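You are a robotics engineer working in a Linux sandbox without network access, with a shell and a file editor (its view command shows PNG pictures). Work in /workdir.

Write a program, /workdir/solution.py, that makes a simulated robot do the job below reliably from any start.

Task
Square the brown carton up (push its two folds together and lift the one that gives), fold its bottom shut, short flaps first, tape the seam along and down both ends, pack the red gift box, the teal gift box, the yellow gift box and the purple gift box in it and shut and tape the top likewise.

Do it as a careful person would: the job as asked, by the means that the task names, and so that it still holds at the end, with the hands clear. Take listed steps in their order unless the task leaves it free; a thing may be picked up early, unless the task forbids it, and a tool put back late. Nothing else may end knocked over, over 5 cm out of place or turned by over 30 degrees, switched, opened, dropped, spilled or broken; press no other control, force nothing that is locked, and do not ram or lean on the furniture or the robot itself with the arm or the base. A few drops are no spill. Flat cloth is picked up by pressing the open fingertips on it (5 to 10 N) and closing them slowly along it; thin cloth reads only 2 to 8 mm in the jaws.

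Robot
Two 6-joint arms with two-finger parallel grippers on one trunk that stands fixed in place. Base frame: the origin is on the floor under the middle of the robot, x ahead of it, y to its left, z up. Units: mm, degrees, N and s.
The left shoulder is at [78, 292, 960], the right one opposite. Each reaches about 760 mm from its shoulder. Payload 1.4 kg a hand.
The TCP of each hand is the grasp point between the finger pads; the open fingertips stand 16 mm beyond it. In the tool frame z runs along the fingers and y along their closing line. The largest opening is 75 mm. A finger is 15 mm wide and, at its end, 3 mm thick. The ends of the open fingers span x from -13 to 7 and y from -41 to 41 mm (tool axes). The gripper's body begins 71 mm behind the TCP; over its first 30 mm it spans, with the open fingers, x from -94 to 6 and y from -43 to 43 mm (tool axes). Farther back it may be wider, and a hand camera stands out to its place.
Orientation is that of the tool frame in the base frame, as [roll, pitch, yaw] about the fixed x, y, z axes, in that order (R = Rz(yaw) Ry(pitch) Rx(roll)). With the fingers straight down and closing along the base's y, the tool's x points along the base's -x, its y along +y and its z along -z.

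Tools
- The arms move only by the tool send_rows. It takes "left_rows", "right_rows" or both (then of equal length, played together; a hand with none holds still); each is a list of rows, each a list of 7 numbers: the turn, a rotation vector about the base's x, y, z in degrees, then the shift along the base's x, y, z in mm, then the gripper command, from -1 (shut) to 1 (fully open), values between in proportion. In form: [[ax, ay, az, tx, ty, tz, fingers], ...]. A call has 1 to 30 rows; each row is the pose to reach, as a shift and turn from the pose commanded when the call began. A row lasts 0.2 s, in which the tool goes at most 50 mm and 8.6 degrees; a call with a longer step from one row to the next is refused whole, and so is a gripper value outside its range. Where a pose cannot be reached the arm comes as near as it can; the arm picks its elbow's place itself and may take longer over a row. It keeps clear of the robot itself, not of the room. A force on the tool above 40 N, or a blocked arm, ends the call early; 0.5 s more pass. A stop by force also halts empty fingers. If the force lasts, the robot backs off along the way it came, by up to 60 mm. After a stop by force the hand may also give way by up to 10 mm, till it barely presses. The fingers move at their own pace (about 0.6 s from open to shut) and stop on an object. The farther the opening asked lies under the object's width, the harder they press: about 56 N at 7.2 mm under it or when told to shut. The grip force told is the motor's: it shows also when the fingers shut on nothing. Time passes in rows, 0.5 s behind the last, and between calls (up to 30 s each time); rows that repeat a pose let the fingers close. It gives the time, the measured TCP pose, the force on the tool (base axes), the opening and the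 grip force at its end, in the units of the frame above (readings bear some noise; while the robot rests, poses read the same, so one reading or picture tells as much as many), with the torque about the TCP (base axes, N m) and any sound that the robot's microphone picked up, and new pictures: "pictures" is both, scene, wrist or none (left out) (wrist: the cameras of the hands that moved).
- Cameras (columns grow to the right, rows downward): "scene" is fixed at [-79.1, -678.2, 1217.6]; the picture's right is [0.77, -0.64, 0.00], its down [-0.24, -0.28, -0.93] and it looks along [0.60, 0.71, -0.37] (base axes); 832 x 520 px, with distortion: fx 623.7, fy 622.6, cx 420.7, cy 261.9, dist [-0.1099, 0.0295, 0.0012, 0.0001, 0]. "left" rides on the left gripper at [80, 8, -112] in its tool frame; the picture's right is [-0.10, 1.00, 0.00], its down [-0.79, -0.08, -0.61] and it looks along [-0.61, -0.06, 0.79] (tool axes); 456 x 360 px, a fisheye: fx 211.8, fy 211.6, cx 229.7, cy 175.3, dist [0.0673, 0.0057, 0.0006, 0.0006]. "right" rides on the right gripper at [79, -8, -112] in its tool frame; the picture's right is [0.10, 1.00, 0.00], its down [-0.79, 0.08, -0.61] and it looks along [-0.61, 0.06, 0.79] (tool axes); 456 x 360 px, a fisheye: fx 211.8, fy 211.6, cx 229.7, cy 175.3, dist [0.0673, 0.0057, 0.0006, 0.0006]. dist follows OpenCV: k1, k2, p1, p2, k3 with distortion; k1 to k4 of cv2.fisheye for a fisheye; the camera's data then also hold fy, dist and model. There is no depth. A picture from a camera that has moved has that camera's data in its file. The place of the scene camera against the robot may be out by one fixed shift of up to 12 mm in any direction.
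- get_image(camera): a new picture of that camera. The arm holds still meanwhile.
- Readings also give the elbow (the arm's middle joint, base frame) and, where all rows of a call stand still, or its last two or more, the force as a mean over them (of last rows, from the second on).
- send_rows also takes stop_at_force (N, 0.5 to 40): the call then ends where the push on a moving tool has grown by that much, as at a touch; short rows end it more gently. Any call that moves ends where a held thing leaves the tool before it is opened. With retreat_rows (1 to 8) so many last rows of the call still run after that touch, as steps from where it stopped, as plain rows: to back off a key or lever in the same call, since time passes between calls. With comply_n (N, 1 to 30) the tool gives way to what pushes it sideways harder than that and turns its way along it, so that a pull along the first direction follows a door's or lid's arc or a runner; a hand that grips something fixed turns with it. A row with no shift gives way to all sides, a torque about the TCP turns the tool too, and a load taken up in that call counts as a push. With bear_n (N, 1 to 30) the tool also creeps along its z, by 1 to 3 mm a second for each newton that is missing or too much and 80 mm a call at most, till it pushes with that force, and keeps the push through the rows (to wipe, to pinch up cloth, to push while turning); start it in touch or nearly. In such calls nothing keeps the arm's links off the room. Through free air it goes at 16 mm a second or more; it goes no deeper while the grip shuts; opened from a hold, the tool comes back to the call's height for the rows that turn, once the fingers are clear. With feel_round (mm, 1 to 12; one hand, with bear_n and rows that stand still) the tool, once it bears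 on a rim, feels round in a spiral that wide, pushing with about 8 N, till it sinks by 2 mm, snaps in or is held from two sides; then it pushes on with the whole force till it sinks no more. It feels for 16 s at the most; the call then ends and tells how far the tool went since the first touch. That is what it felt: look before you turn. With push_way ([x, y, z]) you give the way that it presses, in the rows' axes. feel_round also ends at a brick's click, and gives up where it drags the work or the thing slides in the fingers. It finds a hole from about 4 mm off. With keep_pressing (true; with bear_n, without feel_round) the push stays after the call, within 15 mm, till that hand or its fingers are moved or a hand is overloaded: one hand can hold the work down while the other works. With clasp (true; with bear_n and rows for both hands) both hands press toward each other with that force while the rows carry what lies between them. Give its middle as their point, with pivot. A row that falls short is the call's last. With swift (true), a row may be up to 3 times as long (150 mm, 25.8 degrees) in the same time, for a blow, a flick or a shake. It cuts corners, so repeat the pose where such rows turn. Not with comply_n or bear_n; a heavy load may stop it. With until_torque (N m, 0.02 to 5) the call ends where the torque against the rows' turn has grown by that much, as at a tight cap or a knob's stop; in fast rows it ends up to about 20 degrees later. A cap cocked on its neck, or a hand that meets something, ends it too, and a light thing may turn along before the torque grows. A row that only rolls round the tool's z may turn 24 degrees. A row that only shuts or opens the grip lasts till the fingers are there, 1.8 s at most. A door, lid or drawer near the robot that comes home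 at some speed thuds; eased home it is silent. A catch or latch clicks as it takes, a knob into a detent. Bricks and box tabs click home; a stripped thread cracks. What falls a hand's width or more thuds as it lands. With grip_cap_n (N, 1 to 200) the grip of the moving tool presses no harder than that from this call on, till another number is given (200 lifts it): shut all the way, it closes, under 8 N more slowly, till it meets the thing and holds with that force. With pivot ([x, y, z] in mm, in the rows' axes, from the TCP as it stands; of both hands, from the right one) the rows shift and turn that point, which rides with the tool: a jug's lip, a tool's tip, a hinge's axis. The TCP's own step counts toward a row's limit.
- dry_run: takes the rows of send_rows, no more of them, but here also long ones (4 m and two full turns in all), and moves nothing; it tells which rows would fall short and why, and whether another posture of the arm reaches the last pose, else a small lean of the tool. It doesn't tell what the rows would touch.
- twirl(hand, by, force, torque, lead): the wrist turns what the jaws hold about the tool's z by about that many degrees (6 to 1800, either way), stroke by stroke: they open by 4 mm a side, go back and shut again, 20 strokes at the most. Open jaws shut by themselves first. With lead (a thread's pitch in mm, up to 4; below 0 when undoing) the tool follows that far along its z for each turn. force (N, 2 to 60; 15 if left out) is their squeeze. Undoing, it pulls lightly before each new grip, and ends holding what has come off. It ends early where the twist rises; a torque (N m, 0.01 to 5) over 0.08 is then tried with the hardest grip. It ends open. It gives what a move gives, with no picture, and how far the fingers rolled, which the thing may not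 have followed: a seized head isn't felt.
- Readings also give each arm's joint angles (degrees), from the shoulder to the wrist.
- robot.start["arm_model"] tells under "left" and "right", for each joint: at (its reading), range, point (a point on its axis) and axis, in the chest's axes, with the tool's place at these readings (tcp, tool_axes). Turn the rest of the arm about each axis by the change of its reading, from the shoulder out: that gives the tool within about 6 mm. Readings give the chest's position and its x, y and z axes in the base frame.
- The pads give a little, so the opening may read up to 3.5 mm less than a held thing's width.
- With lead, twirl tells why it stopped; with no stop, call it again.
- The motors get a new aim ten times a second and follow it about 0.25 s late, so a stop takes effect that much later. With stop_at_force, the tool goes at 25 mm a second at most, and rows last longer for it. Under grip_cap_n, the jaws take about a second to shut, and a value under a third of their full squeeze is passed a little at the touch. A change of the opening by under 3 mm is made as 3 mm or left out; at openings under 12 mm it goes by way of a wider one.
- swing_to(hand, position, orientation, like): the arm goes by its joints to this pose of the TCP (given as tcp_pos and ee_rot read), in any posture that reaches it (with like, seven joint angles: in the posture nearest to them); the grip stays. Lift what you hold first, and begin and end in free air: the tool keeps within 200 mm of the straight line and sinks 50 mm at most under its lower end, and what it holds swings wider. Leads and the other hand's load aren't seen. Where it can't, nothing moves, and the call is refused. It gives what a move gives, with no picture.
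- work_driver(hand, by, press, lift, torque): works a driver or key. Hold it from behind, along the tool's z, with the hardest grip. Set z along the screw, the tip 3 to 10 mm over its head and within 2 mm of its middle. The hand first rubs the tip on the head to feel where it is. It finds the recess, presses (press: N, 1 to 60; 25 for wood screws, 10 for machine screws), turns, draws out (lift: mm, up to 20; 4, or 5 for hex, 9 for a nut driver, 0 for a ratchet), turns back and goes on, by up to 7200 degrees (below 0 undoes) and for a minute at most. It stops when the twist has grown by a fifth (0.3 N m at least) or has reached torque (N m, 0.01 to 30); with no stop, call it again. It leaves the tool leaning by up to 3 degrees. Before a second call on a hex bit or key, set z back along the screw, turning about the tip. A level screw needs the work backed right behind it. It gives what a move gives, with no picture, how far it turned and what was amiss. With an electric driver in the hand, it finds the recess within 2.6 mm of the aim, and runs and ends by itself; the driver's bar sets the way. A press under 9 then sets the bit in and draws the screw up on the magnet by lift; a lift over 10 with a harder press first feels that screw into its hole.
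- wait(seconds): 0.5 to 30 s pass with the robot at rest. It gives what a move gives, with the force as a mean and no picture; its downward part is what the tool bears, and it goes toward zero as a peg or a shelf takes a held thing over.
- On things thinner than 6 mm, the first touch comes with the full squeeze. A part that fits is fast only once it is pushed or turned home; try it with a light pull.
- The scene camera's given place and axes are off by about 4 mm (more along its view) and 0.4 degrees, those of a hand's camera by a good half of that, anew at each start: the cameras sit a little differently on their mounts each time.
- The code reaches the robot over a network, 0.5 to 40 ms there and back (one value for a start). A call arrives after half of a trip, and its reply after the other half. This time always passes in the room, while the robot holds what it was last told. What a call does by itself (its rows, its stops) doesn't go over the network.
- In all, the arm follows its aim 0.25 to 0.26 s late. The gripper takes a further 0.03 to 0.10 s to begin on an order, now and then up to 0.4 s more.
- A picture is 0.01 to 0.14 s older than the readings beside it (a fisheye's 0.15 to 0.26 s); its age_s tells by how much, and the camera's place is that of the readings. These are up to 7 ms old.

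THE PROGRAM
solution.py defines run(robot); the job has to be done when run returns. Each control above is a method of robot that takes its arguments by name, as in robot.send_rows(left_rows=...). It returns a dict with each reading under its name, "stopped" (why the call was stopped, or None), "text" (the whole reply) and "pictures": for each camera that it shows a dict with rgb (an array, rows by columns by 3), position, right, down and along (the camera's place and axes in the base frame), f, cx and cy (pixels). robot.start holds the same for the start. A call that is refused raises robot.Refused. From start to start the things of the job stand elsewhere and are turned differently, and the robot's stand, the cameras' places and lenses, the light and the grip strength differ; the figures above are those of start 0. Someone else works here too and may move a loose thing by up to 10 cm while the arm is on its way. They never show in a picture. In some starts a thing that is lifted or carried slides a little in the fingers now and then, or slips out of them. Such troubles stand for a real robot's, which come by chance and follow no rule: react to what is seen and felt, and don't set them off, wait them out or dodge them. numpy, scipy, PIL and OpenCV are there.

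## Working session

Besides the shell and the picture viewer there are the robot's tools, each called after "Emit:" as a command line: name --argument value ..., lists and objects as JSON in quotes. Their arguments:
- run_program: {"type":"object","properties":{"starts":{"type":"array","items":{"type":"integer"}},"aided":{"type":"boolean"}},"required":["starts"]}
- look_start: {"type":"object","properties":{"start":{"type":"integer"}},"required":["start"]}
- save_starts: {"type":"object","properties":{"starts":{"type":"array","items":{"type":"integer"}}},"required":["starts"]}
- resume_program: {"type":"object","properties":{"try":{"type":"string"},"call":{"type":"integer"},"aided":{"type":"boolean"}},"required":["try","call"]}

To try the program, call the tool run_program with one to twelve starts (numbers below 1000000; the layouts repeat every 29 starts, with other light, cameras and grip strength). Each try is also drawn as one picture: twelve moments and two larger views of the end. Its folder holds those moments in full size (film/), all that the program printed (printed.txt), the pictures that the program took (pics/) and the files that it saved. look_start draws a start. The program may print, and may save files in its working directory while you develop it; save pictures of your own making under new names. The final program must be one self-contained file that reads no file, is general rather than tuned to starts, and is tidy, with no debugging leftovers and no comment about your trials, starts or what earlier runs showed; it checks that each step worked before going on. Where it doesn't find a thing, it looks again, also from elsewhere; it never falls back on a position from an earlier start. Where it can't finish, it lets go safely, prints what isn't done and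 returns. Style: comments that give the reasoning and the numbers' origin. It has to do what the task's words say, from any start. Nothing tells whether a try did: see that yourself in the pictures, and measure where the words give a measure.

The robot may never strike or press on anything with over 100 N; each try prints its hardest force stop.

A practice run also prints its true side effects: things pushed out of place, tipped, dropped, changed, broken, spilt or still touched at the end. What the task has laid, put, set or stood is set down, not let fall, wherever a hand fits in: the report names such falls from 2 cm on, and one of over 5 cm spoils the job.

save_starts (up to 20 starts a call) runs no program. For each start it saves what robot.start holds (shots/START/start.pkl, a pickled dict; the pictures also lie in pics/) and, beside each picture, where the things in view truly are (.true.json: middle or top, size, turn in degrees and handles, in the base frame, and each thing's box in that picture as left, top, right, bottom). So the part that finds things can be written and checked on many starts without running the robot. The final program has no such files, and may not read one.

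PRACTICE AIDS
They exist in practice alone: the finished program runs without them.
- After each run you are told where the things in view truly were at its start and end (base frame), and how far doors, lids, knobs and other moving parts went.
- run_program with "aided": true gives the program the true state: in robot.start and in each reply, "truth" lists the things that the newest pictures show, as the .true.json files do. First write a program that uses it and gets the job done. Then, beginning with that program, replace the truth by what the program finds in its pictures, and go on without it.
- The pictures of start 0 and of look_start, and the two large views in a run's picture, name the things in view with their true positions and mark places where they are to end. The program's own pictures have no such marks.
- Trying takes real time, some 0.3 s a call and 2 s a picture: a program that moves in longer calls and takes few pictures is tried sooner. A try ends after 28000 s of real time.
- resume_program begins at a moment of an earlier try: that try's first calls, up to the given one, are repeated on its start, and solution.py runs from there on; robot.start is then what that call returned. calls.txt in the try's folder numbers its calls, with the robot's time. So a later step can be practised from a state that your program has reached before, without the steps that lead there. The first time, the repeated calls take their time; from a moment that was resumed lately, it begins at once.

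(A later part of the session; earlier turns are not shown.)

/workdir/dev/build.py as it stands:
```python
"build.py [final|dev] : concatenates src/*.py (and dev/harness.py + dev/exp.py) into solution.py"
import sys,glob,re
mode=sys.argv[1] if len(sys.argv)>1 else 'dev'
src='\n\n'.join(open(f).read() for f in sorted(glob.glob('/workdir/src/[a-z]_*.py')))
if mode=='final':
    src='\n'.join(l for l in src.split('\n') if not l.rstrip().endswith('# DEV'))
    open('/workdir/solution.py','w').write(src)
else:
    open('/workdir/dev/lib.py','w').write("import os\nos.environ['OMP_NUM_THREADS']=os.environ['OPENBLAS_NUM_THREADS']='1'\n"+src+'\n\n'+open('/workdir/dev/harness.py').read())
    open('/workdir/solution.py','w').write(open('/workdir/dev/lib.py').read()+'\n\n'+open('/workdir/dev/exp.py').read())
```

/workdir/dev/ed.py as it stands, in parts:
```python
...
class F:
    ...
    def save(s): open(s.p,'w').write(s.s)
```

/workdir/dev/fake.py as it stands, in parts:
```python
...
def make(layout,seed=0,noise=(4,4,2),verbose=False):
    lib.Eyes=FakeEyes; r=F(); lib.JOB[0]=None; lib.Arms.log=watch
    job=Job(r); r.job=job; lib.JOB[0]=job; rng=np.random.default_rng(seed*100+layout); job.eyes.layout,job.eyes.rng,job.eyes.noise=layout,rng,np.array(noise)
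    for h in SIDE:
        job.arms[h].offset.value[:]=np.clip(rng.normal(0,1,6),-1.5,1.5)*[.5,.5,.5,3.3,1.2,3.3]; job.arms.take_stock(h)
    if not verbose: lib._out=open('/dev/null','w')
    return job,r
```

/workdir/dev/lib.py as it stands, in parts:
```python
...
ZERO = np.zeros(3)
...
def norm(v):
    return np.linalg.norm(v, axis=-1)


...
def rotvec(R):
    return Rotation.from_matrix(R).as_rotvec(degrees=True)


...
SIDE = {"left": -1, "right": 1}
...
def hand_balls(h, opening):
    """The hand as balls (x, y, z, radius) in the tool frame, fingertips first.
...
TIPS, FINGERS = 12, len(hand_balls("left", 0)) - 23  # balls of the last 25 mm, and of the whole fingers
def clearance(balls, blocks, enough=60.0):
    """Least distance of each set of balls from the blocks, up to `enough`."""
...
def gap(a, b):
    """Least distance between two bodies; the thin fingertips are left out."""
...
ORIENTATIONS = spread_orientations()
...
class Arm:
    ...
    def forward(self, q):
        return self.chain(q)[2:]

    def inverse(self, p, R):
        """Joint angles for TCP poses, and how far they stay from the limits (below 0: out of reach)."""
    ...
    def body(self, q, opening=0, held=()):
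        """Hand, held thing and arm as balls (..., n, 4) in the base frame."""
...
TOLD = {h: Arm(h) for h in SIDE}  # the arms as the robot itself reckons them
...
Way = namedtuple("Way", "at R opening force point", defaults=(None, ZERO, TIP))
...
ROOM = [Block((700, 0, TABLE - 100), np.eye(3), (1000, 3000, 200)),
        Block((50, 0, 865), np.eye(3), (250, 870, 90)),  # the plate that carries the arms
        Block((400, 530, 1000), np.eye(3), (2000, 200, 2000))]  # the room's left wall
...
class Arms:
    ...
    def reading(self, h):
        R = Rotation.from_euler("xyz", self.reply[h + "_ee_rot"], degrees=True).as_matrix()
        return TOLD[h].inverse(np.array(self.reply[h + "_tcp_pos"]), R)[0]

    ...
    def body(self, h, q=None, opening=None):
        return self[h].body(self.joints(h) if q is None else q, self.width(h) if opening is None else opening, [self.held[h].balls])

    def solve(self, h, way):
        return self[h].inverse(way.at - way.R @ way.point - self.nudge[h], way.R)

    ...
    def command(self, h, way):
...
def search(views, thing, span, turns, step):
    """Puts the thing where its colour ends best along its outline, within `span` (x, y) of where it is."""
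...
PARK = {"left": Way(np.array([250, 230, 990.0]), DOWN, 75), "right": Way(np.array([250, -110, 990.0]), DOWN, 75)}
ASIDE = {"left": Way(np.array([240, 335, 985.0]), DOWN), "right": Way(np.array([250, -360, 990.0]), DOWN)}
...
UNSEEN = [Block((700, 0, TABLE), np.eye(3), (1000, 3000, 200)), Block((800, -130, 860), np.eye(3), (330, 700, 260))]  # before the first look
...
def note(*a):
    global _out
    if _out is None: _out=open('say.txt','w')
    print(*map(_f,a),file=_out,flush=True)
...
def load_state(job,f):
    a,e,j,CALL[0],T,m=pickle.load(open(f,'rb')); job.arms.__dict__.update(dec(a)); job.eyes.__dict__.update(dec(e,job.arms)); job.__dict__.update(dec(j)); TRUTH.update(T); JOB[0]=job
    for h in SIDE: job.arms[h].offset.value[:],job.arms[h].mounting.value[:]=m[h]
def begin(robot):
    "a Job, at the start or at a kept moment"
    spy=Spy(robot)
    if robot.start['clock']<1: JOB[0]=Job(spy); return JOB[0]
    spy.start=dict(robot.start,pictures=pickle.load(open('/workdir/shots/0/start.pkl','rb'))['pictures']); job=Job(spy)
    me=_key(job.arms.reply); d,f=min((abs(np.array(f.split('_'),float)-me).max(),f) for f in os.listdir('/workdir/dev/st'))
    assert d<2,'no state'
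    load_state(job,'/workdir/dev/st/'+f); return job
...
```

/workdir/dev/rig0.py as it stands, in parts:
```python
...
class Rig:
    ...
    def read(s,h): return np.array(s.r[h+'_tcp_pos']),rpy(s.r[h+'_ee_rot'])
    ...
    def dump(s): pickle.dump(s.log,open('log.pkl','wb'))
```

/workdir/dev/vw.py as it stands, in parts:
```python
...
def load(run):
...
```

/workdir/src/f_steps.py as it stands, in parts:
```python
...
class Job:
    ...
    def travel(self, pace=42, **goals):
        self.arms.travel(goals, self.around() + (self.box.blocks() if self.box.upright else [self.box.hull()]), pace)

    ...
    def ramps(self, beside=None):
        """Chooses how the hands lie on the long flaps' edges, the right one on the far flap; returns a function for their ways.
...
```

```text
truly, at the start (base frame, mm): red gift box middle [545.0, 194.0, 786.0], turned 166.0 degrees; brown carton inside top [466.0, -113.0, 818.0], turned -106.0 degrees; teal gift box middle [449.0, 224.0, 786.0], turned 159.0 degrees; yellow gift box middle [515.0, 99.0, 786.0], turned 161.0 degrees; purple gift box middle [419.0, 129.0, 786.0], turned 168.0 degrees; brown carton front bottom flap middle [423.0, -101.0, 742.0], turned to 0.0 degrees (shut 90.0, open 0.0); brown carton left bottom flap middle [437.0, -68.0, 748.0], turned to 0.0 degrees (shut 90.0, open 0.0); gift board middle [482.0, 162.0, 744.0], turned 163.0 degrees; brown carton back bottom flap middle [383.0, -245.0, 751.0], turned to 0.0 degrees (shut 90.0, open 0.0); brown carton left wall middle [518.0, -91.0, 748.0], turned to 2.0 degrees (shut 90.0, open 0.0); brown carton back wall middle [468.0, -269.0, 751.0], turned to 178.0 degrees (shut 90.0, open 0.0); brown carton left top flap middle [600.0, -114.0, 748.0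], turned to 0.0 degrees (shut 90.0, open 0.0); brown carton front top flap middle [594.0, -149.0, 742.0], turned to 0.0 degrees (shut 90.0, open 0.0); brown carton back top flap middle [554.0, -293.0, 751.0], turned to 0.0 degrees (shut 90.0, open 0.0)
truly, at the end (base frame, mm): brown carton middle [380.0, -200.0, 866.0], turned -57.0 degrees; red gift box middle [545.0, 194.0, 786.0], turned 166.0 degrees; brown carton inside top [445.0, -158.0, 911.0], turned -57.0 degrees; teal gift box middle [449.0, 224.0, 786.0], turned 159.0 degrees; yellow gift box middle [515.0, 99.0, 786.0], turned 161.0 degrees; purple gift box middle [419.0, 129.0, 786.0], turned 168.0 degrees; brown carton front bottom flap middle [381.0, -199.0, 955.0], turned to 1.4 degrees (shut 90.0, open 0.0); brown carton left bottom flap middle [405.0, -94.0, 912.0], turned to 91.7 degrees (shut 90.0, open 0.0); brown carton left wall middle [383.0, -62.0, 866.0], turned to 91.9 degrees (shut 90.0, open 0.0); brown carton back bottom flap middle [506.0, -113.0, 955.0], turned to 1.4 degrees (shut 90.0, open 0.0); brown carton left top flap middle [383.0, -62.0, 782.0], turned to 0.0 degrees (shut 90.0, open 0.0); brown carton right bottom flap middle [482.0, -219.0, 916.0], turned to 86.5 degrees (shut 90.0, open 0.0); brown carton front top flap middle [381.0, -199.0, 778.0], turned to 1.2 degrees (shut 90.0, open 0.0); brown carton back wall middle [507.0, -113.0, 866.0], turned to 88.1 degrees (shut 90.0, open 0.0); brown carton right wall middle [504.0, -250.0, 866.0], turned to 91.9 degrees (shut 90.0, open 0.0); brown carton back top flap middle [507.0, -113.0, 778.0], turned to 0.1 degrees (shut 90.0, open 0.0)
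truly, parts that move: brown carton front bottom flap turns from 90 (shut) to 0 (open) degrees: 0 at the start, -1.2 to 14.2 on the way, 1.4 at the end; brown carton left bottom flap turns from 90 (shut) to 0 (open) degrees: 0 at the start, 0 to 152 on the way, 91.7 at the end; brown carton back bottom flap turns from 90 (shut) to 0 (open) degrees: 0 at the start, -10.2 to 12.4 on the way, 1.4 at the end; brown carton left wall turns from 90 (shut) to 0 (open) degrees: 2 at the start, 2 to 135 on the way, 91.9 at the end; brown carton back wall turns from 90 (shut) to 0 (open) degrees: 178 at the start, 45 to 178 on the way, 88.1 at the end; brown carton left top flap turns from 90 (shut) to 0 (open) degrees: 0 at the start, 0 to 0 on the way, 0 at the end; brown carton front top flap turns from 90 (shut) to 0 (open) degrees: 0 at the start, -0.1 to 1.2 on the way, 1.2 at the end; brown carton back top flap turns from 90 (shut) to 0 (open) degrees: 0 at the start, -0.2 to 1.3 on the way, 0.1 at the end
Trouble: a move was cut short: left hand out of reach, approached as far as the arm can
Trouble: a move was cut short: left hand out of reach, approached as far as the arm can
Trouble: a move was cut short: left hand out of reach, approached as far as the arm can
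Trouble: a move was cut short: left hand out of reach, approached as far as the arm can
Trouble: something is in the left hand's way

start 143: the program did not end by itself; ended at 1032 s after 613 calls; force stops 0; side effects: carton back top is still touched; carton front top is still touched; tape gun is still touched; picture: runs/082_start143/film.png
truly, at the start (base frame, mm): red gift box middle [568.0, 169.0, 786.0], turned 172.0 degrees; brown carton inside top [418.0, -185.0, 818.0], turned -61.0 degrees; teal gift box middle [470.0, 188.0, 786.0], turned 165.0 degrees; yellow gift box middle [548.0, 71.0, 786.0], turned 167.0 degrees; purple gift box middle [450.0, 90.0, 786.0], turned 174.0 degrees; brown carton left bottom flap middle [365.0, -174.0, 748.0], turned to 0.0 degrees (shut 90.0, open 0.0); brown carton front bottom flap middle [379.0, -207.0, 742.0], turned to 0.0 degrees (shut 90.0, open 0.0); brown carton left wall middle [439.0, -132.0, 748.0], turned to 2.0 degrees (shut 90.0, open 0.0); brown carton left top flap middle [513.0, -91.0, 748.0], turned to 0.0 degrees (shut 90.0, open 0.0); brown carton back bottom flap middle [453.0, -337.0, 751.0], turned to 0.0 degrees (shut 90.0, open 0.0); brown carton front top flap middle [534.0, -119.0, 742.0], turned to 0.0 degrees (shut 90.0, open 0.0); brown carton back wall middle [530.0, -294.0, 751.0], turned to 178.0 degrees (shut 90.0, open 0.0); brown carton right bottom flap middle [474.0, -366.0, 744.0], turned to -0.0 degrees (shut 90.0, open 0.0); gift board middle [509.0, 129.0, 744.0], turned 169.0 degrees; brown carton back top flap middle [608.0, -250.0, 751.0], turned to 0.0 degrees (shut 90.0, open 0.0)
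truly, at the end (base frame, mm): brown carton middle [534.0, -112.0, 792.0], turned -52.0 degrees; teal gift box middle [506.0, -130.0, 781.0], turned 128.0 degrees; purple gift box middle [443.0, -176.0, 781.0], turned -142.0 degrees; brown carton left top flap middle [426.0, -101.0, 839.0], turned to 90.0 degrees (shut 90.0, open 0.0); brown carton back top flap middle [441.0, -180.0, 843.0], turned to 90.3 degrees (shut 90.0, open 0.0); red tape gun middle [528.0, -232.0, 998.0], turned -103.0 degrees; brown carton front top flap middle [504.0, -136.0, 843.0], turned to 90.3 degrees (shut 90.0, open 0.0); brown carton left wall middle [403.0, -70.0, 792.0], turned to 91.9 degrees (shut 90.0, open 0.0); brown carton back wall middle [411.0, -204.0, 792.0], turned to 88.1 degrees (shut 90.0, open 0.0); brown carton back bottom flap middle [441.0, -180.0, 742.0], turned to 90.0 degrees (shut 90.0, open 0.0); brown carton right top flap middle [519.0, -215.0, 839.0], turned to 90.0 degrees (shut 90.0, open 0.0); brown carton right bottom flap middle [519.0, -215.0, 745.0], turned to 89.7 degrees (shut 90.0, open 0.0); brown carton right wall middle [542.0, -246.0, 792.0], turned to 91.9 degrees (shut 90.0, open 0.0); gift board middle [509.0, 129.0, 744.0], turned 169.0 degrees; carton leaflet middle [853.0, -164.0, 873.0], turned -105.0 degrees; tape board middle [494.0, -531.0, 744.0], turned -92.0 degrees
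truly, parts that move: brown carton left bottom flap turns from 90 (shut) to 0 (open) degrees: 0 at the start, -0.5 to 155.6 on the way, 89.7 at the end; brown carton front bottom flap turns from 90 (shut) to 0 (open) degrees: 0 at the start, -1.3 to 90.4 on the way, 90 at the end; brown carton left wall turns from 90 (shut) to 0 (open) degrees: 2 at the start, 2 to 135 on the way, 91.9 at the end; brown carton left top flap turns from 90 (shut) to 0 (open) degrees: 0 at the start, 0 to 102.6 on the way, 90 at the end; brown carton back bottom flap turns from 90 (shut) to 0 (open) degrees: 0 at the start, -8.2 to 90.4 on the way, 90 at the end; brown carton front top flap turns from 90 (shut) to 0 (open) degrees: 0 at the start, -11 to 90.3 on the way, 90.3 at the end; brown carton back wall turns from 90 (shut) to 0 (open) degrees: 178 at the start, 45 to 178 on the way, 88.1 at the end; brown carton right bottom flap turns from 90 (shut) to 0 (open) degrees: -0 at the start, -1.4 to 147.5 on the way, 89.7 at the end
Trouble: something is in the left hand's way

start 130: the program ran to its end; ended at 1414 s after 822 calls; force stops 0; side effects: none; picture: runs/082_start130/film.png
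truly, at the start (base frame, mm): red gift box middle [487.0, 185.0, 786.0], turned -85.0 degrees; brown carton inside top [470.0, -165.0, 818.0], turned -94.0 degrees; teal gift box middle [491.0, 85.0, 786.0], turned -92.0 degrees; yellow gift box middle [587.0, 189.0, 786.0], turned -90.0 degrees; purple gift box middle [591.0, 89.0, 786.0], turned -83.0 degrees; brown carton left bottom flap middle [432.0, -127.0, 748.0], turned to 0.0 degrees (shut 90.0, open 0.0); brown carton front bottom flap middle [425.0, -162.0, 742.0], turned to 0.0 degrees (shut 90.0, open 0.0); brown carton left wall middle [516.0, -133.0, 748.0], turned to 2.0 degrees (shut 90.0, open 0.0); brown carton back bottom flap middle [415.0, -311.0, 751.0], turned to 0.0 degrees (shut 90.0, open 0.0); gift board middle [539.0, 137.0, 744.0], turned -88.0 degrees; brown carton back wall middle [504.0, -317.0, 751.0], turned to 178.0 degrees (shut 90.0, open 0.0); brown carton left top flap middle [601.0, -138.0, 748.0], turned to 0.0 degrees (shut 90.0, open 0.0); brown carton front top flap middle [603.0, -174.0, 742.0], turned to 0.0 degrees (shut 90.0, open 0.0); brown carton back top flap middle [593.0, -323.0, 751.0], turned to 0.0 degrees (shut 90.0, open 0.0)
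truly, at the end (base frame, mm): brown carton middle [536.0, -107.0, 792.0], turned -52.0 degrees; brown carton left top flap middle [432.0, -97.0, 839.0], turned to 90.0 degrees (shut 90.0, open 0.0); brown carton back top flap middle [447.0, -180.0, 843.0], turned to 90.2 degrees (shut 90.0, open 0.0); brown carton left wall middle [408.0, -67.0, 792.0], turned to 88.7 degrees (shut 90.0, open 0.0); brown carton back wall middle [417.0, -204.0, 792.0], turned to 91.3 degrees (shut 90.0, open 0.0); brown carton front top flap middle [506.0, -130.0, 843.0], turned to 90.3 degrees (shut 90.0, open 0.0); brown carton right top flap middle [521.0, -214.0, 838.0], turned to 91.1 degrees (shut 90.0, open 0.0); brown carton right wall middle [545.0, -244.0, 792.0], turned to 88.7 degrees (shut 90.0, open 0.0); gift board middle [539.0, 137.0, 744.0], turned -88.0 degrees
truly, parts that move: brown carton left bottom flap turns from 90 (shut) to 0 (open) degrees: 0 at the start, 0 to 151.4 on the way, 89.7 at the end; brown carton front bottom flap turns from 90 (shut) to 0 (open) degrees: 0 at the start, -1 to 90.4 on the way, 90 at the end; brown carton left wall turns from 90 (shut) to 0 (open) degrees: 2 at the start, 2 to 135 on the way, 88.7 at the end; brown carton back bottom flap turns from 90 (shut) to 0 (open) degrees: 0 at the start, -12.1 to 90.4 on the way, 90 at the end; brown carton back wall turns from 90 (shut) to 0 (open) degrees: 178 at the start, 45 to 178 on the way, 91.3 at the end; brown carton left top flap turns from 90 (shut) to 0 (open) degrees: 0 at the start, 0 to 102.1 on the way, 90 at the end; brown carton front top flap turns from 90 (shut) to 0 (open) degrees: 0 at the start, -7.4 to 90.3 on the way, 90.3 at the end; brown carton back top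 flap turns from 90 (shut) to 0 (open) degrees: 0 at the start, -0.1 to 90.3 on the way, 90.2 at the end
Trouble: something is in the left hand's way
Trouble: something is in the left hand's way
Trouble: not where it was: red
Trouble: a move was cut short: stopped in row 13 (right hand): the held thing left the tool; the commanded pose is now the measured one
Trouble: something is in the left hand's way
Trouble: something is in the left hand's way
Trouble: something is in the left hand's way
```

```bash
cd /workdir; cat dev/f.sh; tail -5 runs/082_start143/printed.txt; tail -3 runs/082_start143/calls.txt | cut -c1-200;  tail -4 runs/082_start143/say.txt; echo; sed -n '/== long/,$p' runs/082_start116/say.txt | head -24 | cut -c1-220
```

```text
#!/bin/sh
grep -v "^search\|locate\|^check\|^travel\|^choose" /workdir/runs/$1_start$2/say.txt | sed 's/ [prty](-\?[0-9]*,-\?[0-9]*,-[0-9]*)-\?[0-9]\+\/[0-9]*//g; s/ [BFLR]BF=9[0-9]//g;s/ RW=9[0-2]//' | cut -c1-${3:-165}
Trouble: something is in the left hand's way
611 1030.2 s send_rows
612 1031.8 s send_rows
613 1031.8 s get_image
610 1027s r(88,-4,19) e(-12,-4,-2) F(0,1,0) o22  rip
611 1030s r(72,-1,16) e(2,-1,-2) F(-1,0,-9) o22  rip, rip
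612 1032s r(46,-2,16) e(1,-2,-2) F(-1,0,-9) o22  rip
      (472,-158,792)y-52 BBF=90 BTF=90 FTF=90 LTF=90 RBF=90 RTF=90 RW=92 p(-1,-34,-58)-0/0 t(2,44,-58)-0/0 t90

== long
both [6.62 17 22 26.85] 14.2 11.1 -10.0 10.0 [[-0.04 0.42 -0.91] [0.38 -0.83 -0.4]] [[-0.31 -0.52 -0.79] [0.26 0.76 -0.6]]
travel {'right': (460, 41), 'left': (485, 15)}
159 307s l(-15,-99,108) e(-6,12,-1) F(4,-1,-2) o0 r(11,110,113) e(1,-3,2) F(0,1,-1) o0  
CUT left hand out of reach, approached as far as the arm can row 21 (row 21: the arm would meet the other arm; short by 9.0 mm and 2.0 degrees)
160 308s l(-28,-100,121) e(0,1,1) F(0,0,0) o0 r(18,104,127) e(0,0,0) F(0,0,0) o0  
161 308s  
TROUBLE a move was cut short: left hand out of reach, approached as far as the arm can
      (447,-148,866)y-50 LBF=93 RBF=90 RW=90 t90
165 309s l(-28,-100,121) e(0,0,0) F(0,0,0) o0 r(19,104,127) e(0,0,-1) F(0,0,0) o0  
166 311s l(-27,-99,146) e(0,1,-30) F(-12,2,4) o0  
CUT left hand out of reach, approached as far as the arm can row 4 (row 4: the arm would meet the other arm; short by 7.0 mm and 0.0 degrees)
167 311s l(-27,-100,146) e(0,-1,0) F(0,0,0) o0 r(19,104,128) e(0,0,0) F(0,0,0) o0  
168 312s  
TROUBLE a move was cut short: left hand out of reach, approached as far as the arm can
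169 313s l(-27,-99,146) e(0,1,0) F(0,0,0) o0 r(19,104,128) e(0,0,0) F(0,0,0) o0  
170 314s l(-29,-101,145) e(14,-4,-26) F(-13,2,6) o0  
CUT left hand out of reach, approached as far as the arm can row 1 (row 1: the arm would meet the other arm; short by 3.0 mm and 0.0 degrees)
171 314s l(-28,-99,145) e(0,0,0) F(0,0,0) o0 r(19,104,128) e(0,0,0) F(0,0,0) o0  
172 315s  
TROUBLE a move was cut short: left hand out of reach, approached as far as the arm can
173 316s l(-28,-99,145) e(0,0,0) F(0,0,0) o0 r(19,104,128) e(0,0,0) F(0,0,0) o0  
174 317s l(-29,-98,147) e(-1,1,-28) F(-11,2,3) o0  
CUT left hand out of reach, approached as far as the arm can row 1 (row 1: the arm would meet the other arm; short by 6.0 mm and 0.0 degrees)
```

```bash
cd /workdir; dmesg 2>/dev/null | tail -3; cat /sys/fs/cgroup/memory.events 2>/dev/null; echo; dev/f.sh 082 127 | sed -n '/^== stand/,$p' | grep -v "^short\|^  *(" | awk '/TROUBLE|^== |LOOK|err|GIVE|grip|spot/{print} /== long/{f=1} f&&/^[0-9]/{print}' | cut -c1-150 | head -50; echo; dev/f.sh 082 128 | tail -8
```

```text
== stand
spot [ 440. -135.  744.] 13.3
grip [11.2]
TROUBLE a grip has missed
LOOK 68 [ 500.7 -130.1 -116.8   50.4   -2.8   -2.4    5.     0. ] lying
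   err [ 0.2 -0.8 -1.7] -0.7 corner 49.4
== stand
spot [ 440. -135.  744.] 13.3
grip [3]
LOOK 84 [ 440.8 -178.5  -50.2   58.5    1.9   -1.7    3.2    5.5] up
   err [-1.7 -4.   1.1] 0.6 corner 58.4
== square
grip [8 3]
LOOK 90 [ 447.7 -145.3  -50.4   91.7    1.4   -1.3   -0.1    1.9] up
   err [-0.8 -3.3  1.1] -0.9 corner 91.1
== short
LOOK 85 [ 449.1 -146.   -50.6   90.1   90.1   90.     0.2    1.9] up
   err [-0.9 -3.   1.1] -0.2 corner 89.6
== long
177 342s l(-12,-106,111) e(-2,4,2) F(2,-1,-1) o0 r(11,110,113) e(2,-3,2) F(0,0,-1) o0  
180 344s l(-10,-110,93) e(-1,0,4) F(2,-1,-1) o0 r(13,111,89) e(3,-1,-2) F(0,0,0) o0  
181 345s l(-10,-106,75) e(0,-3,-1) F(1,0,-1) o0 r(8,105,76) e(-2,1,-1) F(0,0,0) o0  
182 347s l(-10,-86,62) e(0,10,-2) F(2,2,-5) o0 r(7,91,65) e(-3,-7,0) F(-1,-2,-6) o0  
183 349s l(-9,-82,62) e(1,-6,0) F(0,4,-6) o0 L75/13 r(7,82,65) e(-3,4,1) F(0,-5,-5) o0 L53/12  
185 350s l(-11,-79,61) e(-1,-24,8) F(2,5,-6) o0 L81/14 r(16,71,64) e(7,15,10) F(-1,-6,-4) o0 L58/14  
187 353s l(-11,-56,50) e(-1,-20,13) F(4,6,-9) o0 L101/17 r(21,60,64) e(11,24,28) F(-1,-8,-9) o0 L94/24  
TROUBLE something is in the right hand's way
191 355s l(-26,-63,65) e(-2,-7,3) F(1,1,-1) o0 r(31,58,84) e(3,6,5) F(0,-2,0) o0  
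192 357s l(-71,-48,82) e(2,-9,0) F(-3,2,1) o0  
193 359s r(47,10,102) e(-2,-1,-6) F(0,-2,1) o0  
194 366s l(-416,82,74) e(1,-2,-3) F(0,1,3) o75 r(41,23,92) e(195,154,15) F(0,-2,1) o0  
195 370s r(-154,-131,78) e(0,0,2) F(0,0,-1) o75  
LOOK 14 [ 302.1 -120.4  -85.2   88.2   90.1   89.9   -3.1    3.6] up
   err [ 16.1 -17.4  21.6] -15.9 corner 92.4 FBF=18 RBF=89
199 378s  
203 381s l(-337,44,81) e(0,0,-1) F(0,0,1) o75 r(40,-290,76) e(1,0,0) F(0,0,0) o75  
205 384s l(-125,259,57) e(-4,-1,0) F(1,0,-1) o75  
207 386s l(-191,237,72) e(0,-1,1) F(0,0,0) o75  
209 392s l(-168,146,49) e(2,-1,-2) F(-2,0,0) o75  
211 399s l(-184,282,64) e(2,-2,1) F(-2,-1,0) o75  
213 401s l(-310,120,130) e(-2,0,0) F(3,0,0) o75  
215 404s l(-503,141,69) e(1,-2,-2) F(0,0,2) o75 r(45,-250,90) e(0,-1,1) F(0,1,-1) o75  
217 407s r(145,-293,80) e(-1,0,2) F(0,1,-1) o75  
219 409s r(255,-187,17) e(0,-2,1) F(0,0,0) o75  
221 416s r(-169,39,95) e(1,1,2) F(0,0,0) o75  
223 423s r(-153,-31,192) e(3,63,153) F(0,1,0) o75  
224 425s l(-503,142,71) e(1,-1,0) F(0,0,1) o75 r(-158,-63,78) e(-2,31,39) F(0,2,-9) o74  
226 432s r(235,-93,46) e(0,0,3) F(1,1,1) o75  
228 438s l(-416,83,77) e(1,-2,1) F(0,0,-1) o75 r(-154,-130,77) e(0,1,1) F(0,0,-1) o75  
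LOOK 16 [ 311.  -104.4  -96.3   91.1   90.    90.    50.4   50.7] up

106 176s r(369,7,1004) e(3,-1,-3) F(-1,0,1) o75  
108 183s r(274,-85,954) e(1,0,1) F(0,0,0) o75  
109 184s  
111 186s r(418,-68,933) e(-1,2,1) F(0,1,0) o75  
113 189s r(521,-385,955) e(0,3,1) F(0,-1,0) o75  
115 194s l(250,231,990) e(0,1,0) F(0,0,0) o75 r(250,-110,989) e(0,0,-1) F(0,0,1) o75  
GIVE UP not to be seen: teal, purple
      (418,-265,746)y-79 RW=2 t0
```

```bash
cd /workdir; cat > dev/l.sh <<'E'
#!/bin/sh
# l.sh RUN START step : the log of the first occurrence of a step, compact
awk -v s="== $3" '$0==s{n++} n==1&&/KEPT/{exit} n==1' /workdir/runs/$1_start$2/say.txt | grep -v "^search\|locate\|^check\|^travel\|^choose\|^LOOK\|err " | sed 's/ [prty](-\?[0-9]*,-\?[0-9]*,-[0-9]*)-\?[0-9]\+\/[0-9]*//g; s/ [LR][BT]F=[89][0-9]//g;s/ RW=\(9[0-2]\|8[89]\)//; s/ o0//g; s/ t90//' | awk '/^     /{printf " | %s", $0; next} {printf "\n%s", $0}' | sed 's/  */ /g' | cut -c1-${4:-170}
E
chmod +x dev/l.sh; for s in 127 120 135; do dev/l.sh 082 $s long | head -13; done; dev/l.sh 080 66 long | head -13
```

```text
== long
both [6.39 18 27 27.32] 14.2 13.1 -10.0 10.0 [[-0.04 0.42 -0.91] [0.38 -0.83 -0.4]] [[-0.31 -0.52 -0.79] [0.26 0.76 -0.6]]
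177 342s l(-12,-106,111) e(-2,4,2) F(2,-1,-1) r(11,110,113) e(2,-3,2) F(0,0,-1) 
sight [-0.1 -2.7 2.7] [-0.6 -0.6 2.2] 92 82
180 344s l(-10,-110,93) e(-1,0,4) F(2,-1,-1) r(13,111,89) e(3,-1,-2) F(0,0,0) 
181 345s l(-10,-106,75) e(0,-3,-1) F(1,0,-1) r(8,105,76) e(-2,1,-1) F(0,0,0) 
182 347s l(-10,-86,62) e(0,10,-2) F(2,2,-5) r(7,91,65) e(-3,-7,0) F(-1,-2,-6) 
183 349s l(-9,-82,62) e(1,-6,0) F(0,4,-6) L75/13 r(7,82,65) e(-3,4,1) F(0,-5,-5) L53/12 | (447,-145,866)y-53 BBF=10 FBF=14
185 350s l(-11,-79,61) e(-1,-24,8) F(2,5,-6) L81/14 r(16,71,64) e(7,15,10) F(-1,-6,-4) L58/14 | (446,-152,866)y-59 BBF=13 FBF=17
187 353s l(-11,-56,50) e(-1,-20,13) F(4,6,-9) L101/17 r(21,60,64) e(11,24,28) F(-1,-8,-9) L94/24 
TROUBLE something is in the right hand's way | (439,-156,866)y-67 BBF=15 FBF=39 FTF=3
191 355s l(-26,-63,65) e(-2,-7,3) F(1,1,-1) r(31,58,84) e(3,6,5) F(0,-2,0) 

== long
both [54.98 70 9 9.67] 14.2 8.2 -26.0 10.0 [[-0.76 -0.62 -0.19] [0.58 -0.51 -0.64]] [[-0 -0.72 -0.69] [0.42 0.62 -0.66]]
154 303s l(-26,-109,111) e(-1,1,3) F(1,0,-1) r(12,112,112) e(2,-2,0) F(0,0,0) 
sight [ 0.1 -3.4 1.6] [ 1. -0.4 2.1] 94 130
157 304s l(-26,-110,86) e(0,0,-2) F(0,0,0) r(12,112,89) e(3,-1,-3) F(0,0,0) 
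158 305s l(-25,-106,78) e(1,-3,2) F(0,0,0) r(9,105,78) e(0,0,-1) F(0,0,0) 
159 308s l(-27,-83,65) e(-2,13,2) F(2,2,-5) r(6,92,68) e(-3,-6,1) F(0,-1,-8) L64/13 
160 310s l(-27,-67,62) e(-2,8,0) F(1,3,-6) L62/11 r(6,79,66) e(-3,1,1) F(0,-3,-6) L67/14 | (494,-142,866)y-50 BBF=15 FBF=21
162 311s l(-28,-53,54) e(-2,2,2) F(3,2,-6) r(7,59,58) e(-3,2,2) F(0,-3,-5) L54/11 | (494,-142,866)y-50 BBF=32 FBF=33
164 313s l(-27,-35,33) e(-1,1,-3) F(1,2,-7) L74/12 r(7,31,27) e(-3,-5,-9) F(0,-3,-5) L56/12 | (494,-142,866)y-50 BBF=69 FBF=61
166 315s l(-27,-28,18) e(-1,-1,-4) F(1,1,-7) L74/12 r(6,17,8) e(-3,-11,-13) F(0,-1,-5) | (494,-142,866)y-50 BBF=90 FBF=81
168 316s l(-26,-27,11) e(-1,-3,7) F(5,0,-10) L84/13 r(10,25,8) e(0,1,4) F(0,1,-7) | (494,-143,866)y-50 BBF=90 FBF=90

== long
both [7.44 18 37 28.46] 16.3 11.8 -10.0 10.0 [[-0.79 -0.59 -0.15] [0.5 -0.49 -0.71]] [[-0.31 -0.52 -0.79] [0.26 0.76 -0.6]]
172 332s l(-415,100,75) e(-405,210,-34) F(0,0,1) o75 r(9,110,111) e(-1,-2,1) F(0,0,0) 
173 340s l(-10,-108,108) e(0,2,0) F(1,0,0) 
sight [-1.5 -2.6 1.2] [-0.7 0.7 1.8] 97 120
176 341s l(-9,-112,84) e(1,-2,-4) F(0,0,1) r(10,112,86) e(0,0,-5) F(0,0,1) 
177 342s l(-10,-103,77) e(0,-1,1) F(0,0,1) r(9,105,78) e(-1,0,0) F(0,0,1) 
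178 345s l(-12,-86,66) e(-2,10,3) F(1,2,-5) r(9,89,67) e(-1,-8,1) F(0,-1,-6) 
179 346s l(-11,-83,67) e(-1,-8,6) F(1,4,-6) L69/12 r(8,84,67) e(-2,6,3) F(0,-5,-5) L54/13 | (451,-144,866)y-50 BBF=9 FBF=10
181 348s l(-11,-84,66) e(-1,-29,13) F(1,6,-6) L82/14 r(13,74,66) e(3,17,11) F(0,-8,-4) L60/15 
TROUBLE something is in the left hand's way | (450,-150,866)y-54 BBF=12 FBF=11 FTF=5
185 350s l(-22,-98,80) e(-1,-7,2) F(0,1,0) r(22,72,84) e(2,5,3) F(0,-2,0) 

== long
both [5.8 37 7 28.47] 16.7 10.5 -10.0 10.0 [[-0.79 -0.59 -0.15] [0.5 -0.49 -0.71]] [[-0.36 -0.58 -0.73] [0.27 0.68 -0.68]]
170 318s l(-12,-107,109) e(-1,3,1) F(1,0,0) r(11,108,109) e(0,-2,1) F(0,0,0) 
sight [-1.3 -1.6 1.7] [-2. -0.1 1.7] 88 107
173 319s l(-11,-109,85) e(0,1,-3) F(0,0,0) r(12,110,85) e(1,-1,-4) F(0,0,1) 
174 320s l(-11,-105,73) e(0,-2,-1) F(0,0,1) r(10,103,77) e(-1,0,1) F(0,0,1) 
175 323s l(-14,-85,63) e(-3,10,0) F(1,2,-5) r(9,86,60) e(-2,-10,-3) F(0,-1,-5) 
176 324s l(-14,-73,61) e(-3,2,0) F(1,3,-5) r(8,73,58) e(-3,-3,-4) F(0,-3,-5) | (451,-144,866)y-52 BBF=17 FBF=19
178 326s l(-15,-55,52) e(-4,-1,0) F(2,2,-5) r(8,54,50) e(-3,-1,-3) F(0,-3,-3) | (451,-144,866)y-52 BBF=34 FBF=33
180 328s l(-13,-40,37) e(-2,-4,0) F(1,3,-7) L69/12 r(9,39,38) e(-2,3,2) F(1,-4,-6) L52/11 | (450,-144,866)y-52 BBF=48 FBF=54
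182 329s l(-13,-32,19) e(-2,-4,-2) F(1,2,-7) L67/11 r(11,31,25) e(0,3,3) F(0,-2,-7) | (450,-144,866)y-52 BBF=67 FBF=77
184 330s l(-13,-30,9) e(-2,-5,5) F(3,1,-9) L73/12 r(13,24,7) e(2,0,3) F(0,1,-8) | (450,-144,866)y-52 BBF=90 FBF=90
```

```bash
cd /workdir/dev; cat > t14.py <<'E'
from fake import *
import glob
lib._out=open('/dev/null','w')
def kept(run,start,call):
    for f in glob.glob('/workdir/dev/st/*'):
        if os.path.getmtime(f)<time.time()-3*3600: continue
        a,e,j,c,T,m=pickle.load(open(f,'rb'))
        if c==call and open(f'/workdir/runs/{run}_start{start}/calls.txt').read().split('\n')[c-1].split()[1]==f"{float(os.path.basename(f).split('_')[0]):.1f}":
            job,r=make(0); load_state(job,f); return job,r
def pair(a,b):
    d=norm(a[:,None,:3]-b[None,:,:3])-a[:,None,3]-b[None,:,3]; i,j=np.unravel_index(d.argmin(),d.shape); return round(d.min()),i-len(a),j-len(b)
if __name__=='__main__':
  for s in 116,133,138:
    c=[int(l.split()[-1]) for l in open(f'/workdir/runs/082_start{s}/say.txt') if 'KEPT short' in l][-1]
    job,r=kept('082',s,c); A=job.arms; w=job.ramps()(SIDE,0,45,0)
    print(s,[A[h].offset.value for h in SIDE],[A[h].mounting.value for h in SIDE])
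    print('  true',pair(*[A[h].body(A.solve(h,w[h])[0]) for h in SIDE]),'told',pair(*[TOLD[h].body(A.command(h,w[h])) for h in SIDE]),[A.command(h,w[h]) for h in SIDE])
E
python3 t14.py; grep -m2 CUT ../runs/082_start13[38]/say.txt | cut -c1-220
```

```text
116 [array([-0.2,  0.3,  0.1,  2.4, -0.1, -2.4]), array([-0.3,  0.9, -0.5, -2.4, -0.8,  0.2])] [array([ 1.1,  2.8, -6. , -0.3, -1.2]), array([ 0.9,  0.5,  0.1,  0.2, -1.5])]
  true (31, np.int64(-34), np.int64(-4)) told (18, np.int64(-46), np.int64(-4)) [array([60.4, 22.2, 87.6,  0.5, 85.1, -7.1]), array([ 13.1,  40.1,  47.4,  59.5,  47.6, -36.8])]
133 [array([-0.2,  0.2, -0.1, -0.5,  0.3, -1.8]), array([ 1. ,  0.5, -0.5, -3.2,  2.5,  1.1])] [array([-0.5, -3. , -2.7, -0.3, -1. ]), array([ 0.9, -1.5,  0.4, -0. , -1. ])]
  true (22, np.int64(-46), np.int64(-4)) told (23, np.int64(-46), np.int64(-4)) [array([61. , 21.6, 89.3,  2.5, 85.3, -7.6]), array([ 12.5,  42.4,  40.9,  70.6,  44.6, -41.5])]
138 [array([-0.5,  0.1,  0.6,  2.2, -0.1,  3.7]), array([-0.2,  0.3,  0. , -0.6, -0.6,  0. ])] [array([-0.8,  1.3, -1.3,  0.3, -1. ]), array([-0.7, -0.1, -0.7, -0. , -1.2])]
  true (35, np.int64(-34), np.int64(-4)) told (23, np.int64(-46), np.int64(-4)) [array([ 60.2,  21.4,  88.6,  -0.4,  84.6, -13.2]), array([ 13.2,  38.3,  50.1,  56.3,  47.4, -36.3])]
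../runs/082_start133/say.txt:CUT left hand out of reach, approached as far as the arm can row 19 (row 19: the arm would meet the other arm; short by 22.0 mm and 3.0 degrees)
../runs/082_start133/say.txt:CUT left hand out of reach, approached as far as the arm can row 5 (row 5: the arm would meet the other arm; short by 8.0 mm and 0.0 degrees)
../runs/082_start138/say.txt:CUT left hand out of reach, approached as far as the arm can row 19 (row 19: the arm would meet the other arm; short by 4.0 mm and 1.0 degrees)
../runs/082_start138/say.txt:CUT left hand out of reach, approached as far as the arm can row 19 (row 19: the arm would meet the other arm; short by 3.0 mm and 1.0 degrees)
```

```bash
cd /workdir/dev; python3 - <<'E'
from t14 import *
s=116
c=[int(l.split()[-1]) for l in open(f'/workdir/runs/082_start{s}/say.txt') if 'KEPT short' in l][-1]
job,r=kept('082',s,c); A=job.arms; w=job.ramps()(SIDE,0,45,0)
B=[TOLD[h].body(A.command(h,w[h])) for h in SIDE]
print(B[0].shape,B[0][[-46,-34]],B[1][-11:],[w[h].at for h in SIDE],sep='\n')
E
cd ..; python3 - <<'E'
from PIL import Image
import glob
f=sorted(glob.glob('/workdir/runs/082_start116/pics/*scene*.png'))[-1]; print(f); Image.open(f).save('/workdir/dev/z.png')
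E
```

```text
(100, 4)
[[ 310.1 -192.7 1144.7   12.5]
 [ 282.5 -185.1 1155.7   11. ]]
[[ 579.1 -178.9 1209.5   35. ]
 [ 552.9 -185.  1192.    33. ]
 [ 500.7 -197.2 1201.5   33. ]
 [ 481.1 -201.8 1232.7   36. ]
 [ 433.9 -212.8 1218.5   34. ]
 [ 386.7 -223.8 1204.4   34. ]
 [ 339.6 -234.8 1190.3   34. ]
 [ 292.4 -245.8 1176.1   34. ]
 [ 245.3 -256.8 1162.    42. ]
 [ 203.9 -266.4 1111.5   38. ]
 [ 162.5 -276.1 1061.    38. ]]
[array([ 357.3, -207.8, 1022.5]), array([ 541.7,  -80.9, 1024.3])]
/workdir/runs/082_start116/pics/202_scene.png
```

View /workdir/dev/z.png

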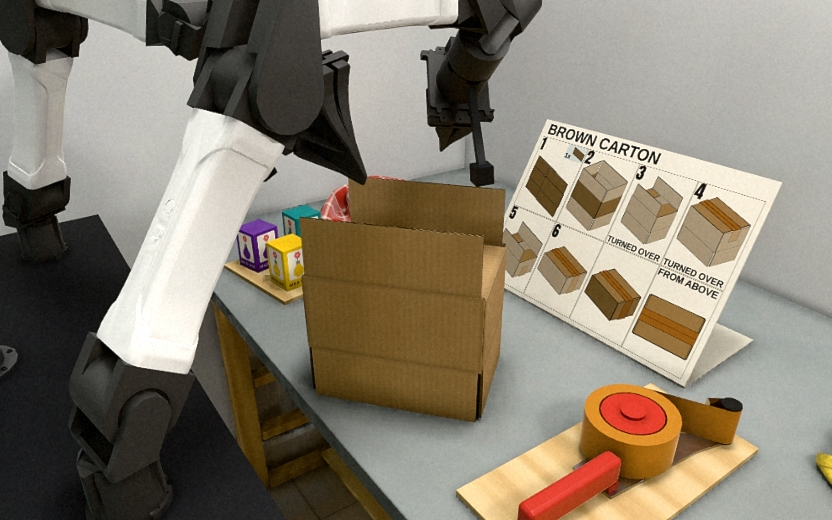

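```bash
cd /workdir; cp dev/exp.py dev/exp_main.py; cat > dev/exp.py <<'E'
def run(robot):
    job=begin(robot); A=job.arms; rng=np.random.default_rng(int(abs(robot.start['right_tcp_pos'][0])*10)); B=ROOM+UNSEEN; out=[]
    A.travel({'left':ASIDE['left']._replace(opening=0),'right':PARK['right']._replace(opening=0)},B)
    def rand(h):
        while True:
            R=ORIENTATIONS[rng.integers(len(ORIENTATIONS))]; p=rng.uniform([330,-260,900],[560,-20,1060]); q,m=TOLD[h].inverse(p,R)
            if m>10 and clearance(TOLD[h].body(q),B)>30: return q
    for n in range(40):
        qr=rand('right')
        try: A.travel({'right':Way(*A['right'].forward(qr),0,point=ZERO)},B)
        except Trouble: continue
        qr=A.sent['right']; br=TOLD['right'].body(qr); a=A.sent['left']; k=0
        for _ in range(200):
            path=np.linspace(a,rand('left'),200); bl=TOLD['left'].body(path); g=gap(bl,br)
            if g.min()>-8 or g[0]<80 or clearance(bl,ROOM).min()<20: continue
            i,j=np.argmax(g<62),np.argmax(g<-8)
            qs=np.vstack([np.linspace(a,path[i],9)[1:],np.linspace(path[i],path[j],23)[1:]])
            (p0,R0),(p,R)=TOLD['left'].forward(a),TOLD['left'].forward(qs)
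            try: r=robot.dry_run(left_rows=np.c_[rotvec(R@R0.T),p-p0,-np.ones(30)].tolist())
            except robot.Refused as e: note('refused',str(e)[:100]); continue
            out.append((qr,A.reading('right'),qs,r['text'])); k+=1
            if k==12: break
        pickle.dump(out,open('self.pkl','wb'))
E
python3 dev/build.py
```

```text
(no output)
```

Emit:
run_program --starts '[0]'

```text
start 0: the program ran to its end; ended at 153 s after 489 calls; force stops 0; side effects: none; picture: runs/083_start0/film.png
truly, at the start (base frame, mm): red gift box middle [521.0, 204.0, 786.0], turned 103.0 degrees; brown carton inside top [415.0, -45.0, 818.0], turned -75.0 degrees; teal gift box middle [503.0, 303.0, 786.0], turned 96.0 degrees; yellow gift box middle [422.0, 186.0, 786.0], turned 98.0 degrees; purple gift box middle [404.0, 284.0, 786.0], turned 105.0 degrees; brown carton left bottom flap middle [366.0, -21.0, 748.0], turned to 0.0 degrees (shut 90.0, open 0.0); brown carton front bottom flap middle [372.0, -56.0, 742.0], turned to 0.0 degrees (shut 90.0, open 0.0); brown carton left wall middle [448.0, 1.0, 748.0], turned to 2.0 degrees (shut 90.0, open 0.0); gift board middle [463.0, 244.0, 744.0], turned 100.0 degrees; brown carton back bottom flap middle [411.0, -201.0, 751.0], turned to 0.0 degrees (shut 90.0, open 0.0); brown carton left top flap middle [530.0, 23.0, 748.0], turned to 0.0 degrees (shut 90.0, open 0.0); brown carton right bottom flap middle [424.0, -234.0, 744.0], turned to -0.0 degrees (shut 90.0, open 0.0); brown carton front top flap middle [543.0, -10.0, 742.0], turned to 0.0 degrees (shut 90.0, open 0.0); brown carton back wall middle [497.0, -178.0, 751.0], turned to 178.0 degrees (shut 90.0, open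 0.0); brown carton right wall middle [506.0, -212.0, 744.0], turned to 2.0 degrees (shut 90.0, open 0.0); brown carton back top flap middle [583.0, -154.0, 751.0], turned to 0.0 degrees (shut 90.0, open 0.0)
truly, at the end (base frame, mm): brown carton middle [458.0, -33.0, 742.0], turned -75.0 degrees; red gift box middle [521.0, 204.0, 786.0], turned 103.0 degrees; brown carton inside top [415.0, -45.0, 818.0], turned -75.0 degrees; teal gift box middle [503.0, 303.0, 786.0], turned 96.0 degrees; yellow gift box middle [422.0, 186.0, 786.0], turned 98.0 degrees; purple gift box middle [404.0, 284.0, 786.0], turned 105.0 degrees; brown carton back bottom flap middle [411.0, -201.0, 751.0], turned to 0.0 degrees (shut 90.0, open 0.0); brown carton right bottom flap middle [424.0, -234.0, 744.0], turned to -0.0 degrees (shut 90.0, open 0.0); brown carton back wall middle [497.0, -178.0, 751.0], turned to 178.0 degrees (shut 90.0, open 0.0); brown carton right wall middle [506.0, -212.0, 744.0], turned to 2.0 degrees (shut 90.0, open 0.0); brown carton front bottom flap middle [372.0, -56.0, 742.0], turned to 0.0 degrees (shut 90.0, open 0.0); gift board middle [463.0, 244.0, 744.0], turned 100.0 degrees; brown carton left bottom flap middle [366.0, -21.0, 748.0], turned to 0.0 degrees (shut 90.0, open 0.0); red tape gun middle [525.0, -437.0, 777.0], turned -1.0 degrees; brown carton back top flap middle [583.0, -154.0, 751.0], turned to 0.0 degrees (shut 90.0, open 0.0); brown carton right top flap middle [588.0, -189.0, 744.0], turned to -0.0 degrees (shut 90.0, open 0.0)
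truly, parts that move: brown carton left bottom flap turns from 90 (shut) to 0 (open) degrees: 0 at the start, 0 to 0 on the way, 0 at the end; brown carton front bottom flap turns from 90 (shut) to 0 (open) degrees: 0 at the start, 0 to 0 on the way, 0 at the end; brown carton left wall turns from 90 (shut) to 0 (open) degrees: 2 at the start, 2 to 2 on the way, 2 at the end; brown carton back bottom flap turns from 90 (shut) to 0 (open) degrees: 0 at the start, 0 to 0 on the way, 0 at the end; brown carton left top flap turns from 90 (shut) to 0 (open) degrees: 0 at the start, 0 to 0 on the way, 0 at the end; brown carton right bottom flap turns from 90 (shut) to 0 (open) degrees: -0 at the start, -0 to -0 on the way, -0 at the end; brown carton front top flap turns from 90 (shut) to 0 (open) degrees: 0 at the start, 0 to 0 on the way, 0 at the end; brown carton back wall turns from 90 (shut) to 0 (open) degrees: 178 at the start, 178 to 178 on the way, 178 at the end
```

```bash
cd /workdir; cp dev/exp.py dev/exp_self.py; cp dev/exp_main.py dev/exp.py; cd dev; cat > t15.py <<'E'
from fake import *
import re
D=pickle.load(open('/workdir/runs/083_start0/self.pkl','rb'))
N=len(hand_balls('left',0))
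def part(i): return 'tip' if i<TIPS else 'finger' if i<FINGERS else 'plate' if i<FINGERS+16 else 'cyl' if i<FINGERS+19 else 'brk' if i<FINGERS+22 else 'cam' if i<N else ['m1','m2','mid','wrist','f2','f4','f6','f8','elbow','u1','u2'][i-N]
S=[]
for qr,rr,qs,t in D:
    m=re.search(r'row (\d+): the arm would meet the other arm; short by ([\d.]+) mm',t)
    if m and int(m[1])>2: S.append((qr,rr,qs[int(m[1])-2],qs[int(m[1])-1],int(m[1])))
if __name__=='__main__':
  print(len(D),len(S)); print(D[0][3][:700]); G={}
  for qr,rr,a,b,k in S:
    x,y=TOLD['left'].body(a),TOLD['right'].body(qr); d=norm(x[:,None,:3]-y[None,:,:3])-x[:,None,3]-y[None,:,3]; i,j=np.unravel_index(d.argmin(),d.shape)
    G.setdefault(tuple(sorted((part(i),part(j)))),[]).append(round(d.min()))
  for k,v in sorted(G.items()): print(*k,sorted(v),end=' | ')
E
python3 t15.py
```

```text
448 217
every row is in reach
brk cyl [-4] | brk finger [-11, -3, -2, 6] | brk m1 [-6, 39] | brk plate [-6, -2] | brk tip [-6, -4, 9] | cam cyl [-7, -6, -5, -4, -4, -2, -2, -1, 1] | cam m1 [-8, -8, -7, -5, -5] | cam m2 [-4] | cam plate [21] | cam tip [2] | cyl finger [1, 1, 4, 6, 6, 7, 8, 8, 9, 12] | cyl m1 [-7, -3, -2, 1, 2, 3] | cyl plate [-5, -5, -5, -4, -1, 0, 6] | cyl tip [-21, -14, -6, -3, 1, 1] | elbow m1 [32] | f2 m1 [-1] | f2 plate [7, 12, 13] | f4 plate [1] | f6 m1 [18] | finger m1 [-4, -2, -2, -2, -1, -1, -1, 0, 0, 0, 0, 1, 1, 2, 2, 2, 3, 3, 3, 3, 4, 4, 4] | finger m2 [0, 1, 3, 4, 5, 6, 13, 16] | finger mid [17, 18] | finger plate [-9, -8, -7, -7, -7, -6, -5, -4, -4, -3, -3, -2, -1] | finger tip [-9, -5] | finger wrist [19, 20] | m1 m1 [-6, -6, -5, -5, -5, -4, -4, -4, -4, -1, -1, 0, 0, 1, 1, 2, 5, 13] | m1 m2 [-6, -5, -4, -2, -1, 0, 9] | m1 mid [5, 12] | m1 plate [-7, -7, -7, -7, -7, -6, -6, -6, -6, -6, -5, -4, -4, -4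, -4, -3, -3, -3, -2, -2, -1, -1, -1, -1, -1, -1, -1, 0, 0, 0, 0, 1, 1, 2, 2, 2, 3, 3, 3, 4, 4, 6] | m1 wrist [8, 9, 12, 13, 15, 15, 15] | m2 plate [-6, -5, -5, -4, -2, -1, 2, 3, 6] | m2 tip [-1] | mid plate [2, 9, 11, 12] | plate plate [-5, -4, -3, 3] | plate tip [-9, 0, 13] | plate wrist [13, 14, 16, 18, 18] | 
```

```bash
cd /workdir; python3 - <<'E'
s=open('dev/exp_self.py').read()
s=s.replace("for _ in range(200):","for _ in range(700):").replace("""            i,j=np.argmax(g<62),np.argmax(g<-8)
""","""            i,j=np.argmax(g<62),np.argmax(g<-8); x=bl[np.argmax(g<12)]
            if gap(x,br[-9:])>30 and gap(x[-9:],br)>30 or k>3 and gap(x,br[-6:])>30 and gap(x[-6:],br)>30: continue
""").replace("rng.uniform([330,-260,900],[560,-20,1060])","(rng.uniform([330,-260,900],[560,-20,1060]) if h=='right' else rng.uniform([200,-330,950],[520,-60,1250]))").replace("range(40)","range(45)").replace("np.linspace(a,rand('left'),200)","np.linspace(a,rand('left'),120)")
open('dev/exp.py','w').write(s)
E
python3 dev/build.py; cp dev/exp_main.py dev/exp.py
```

```text
(no output)
```

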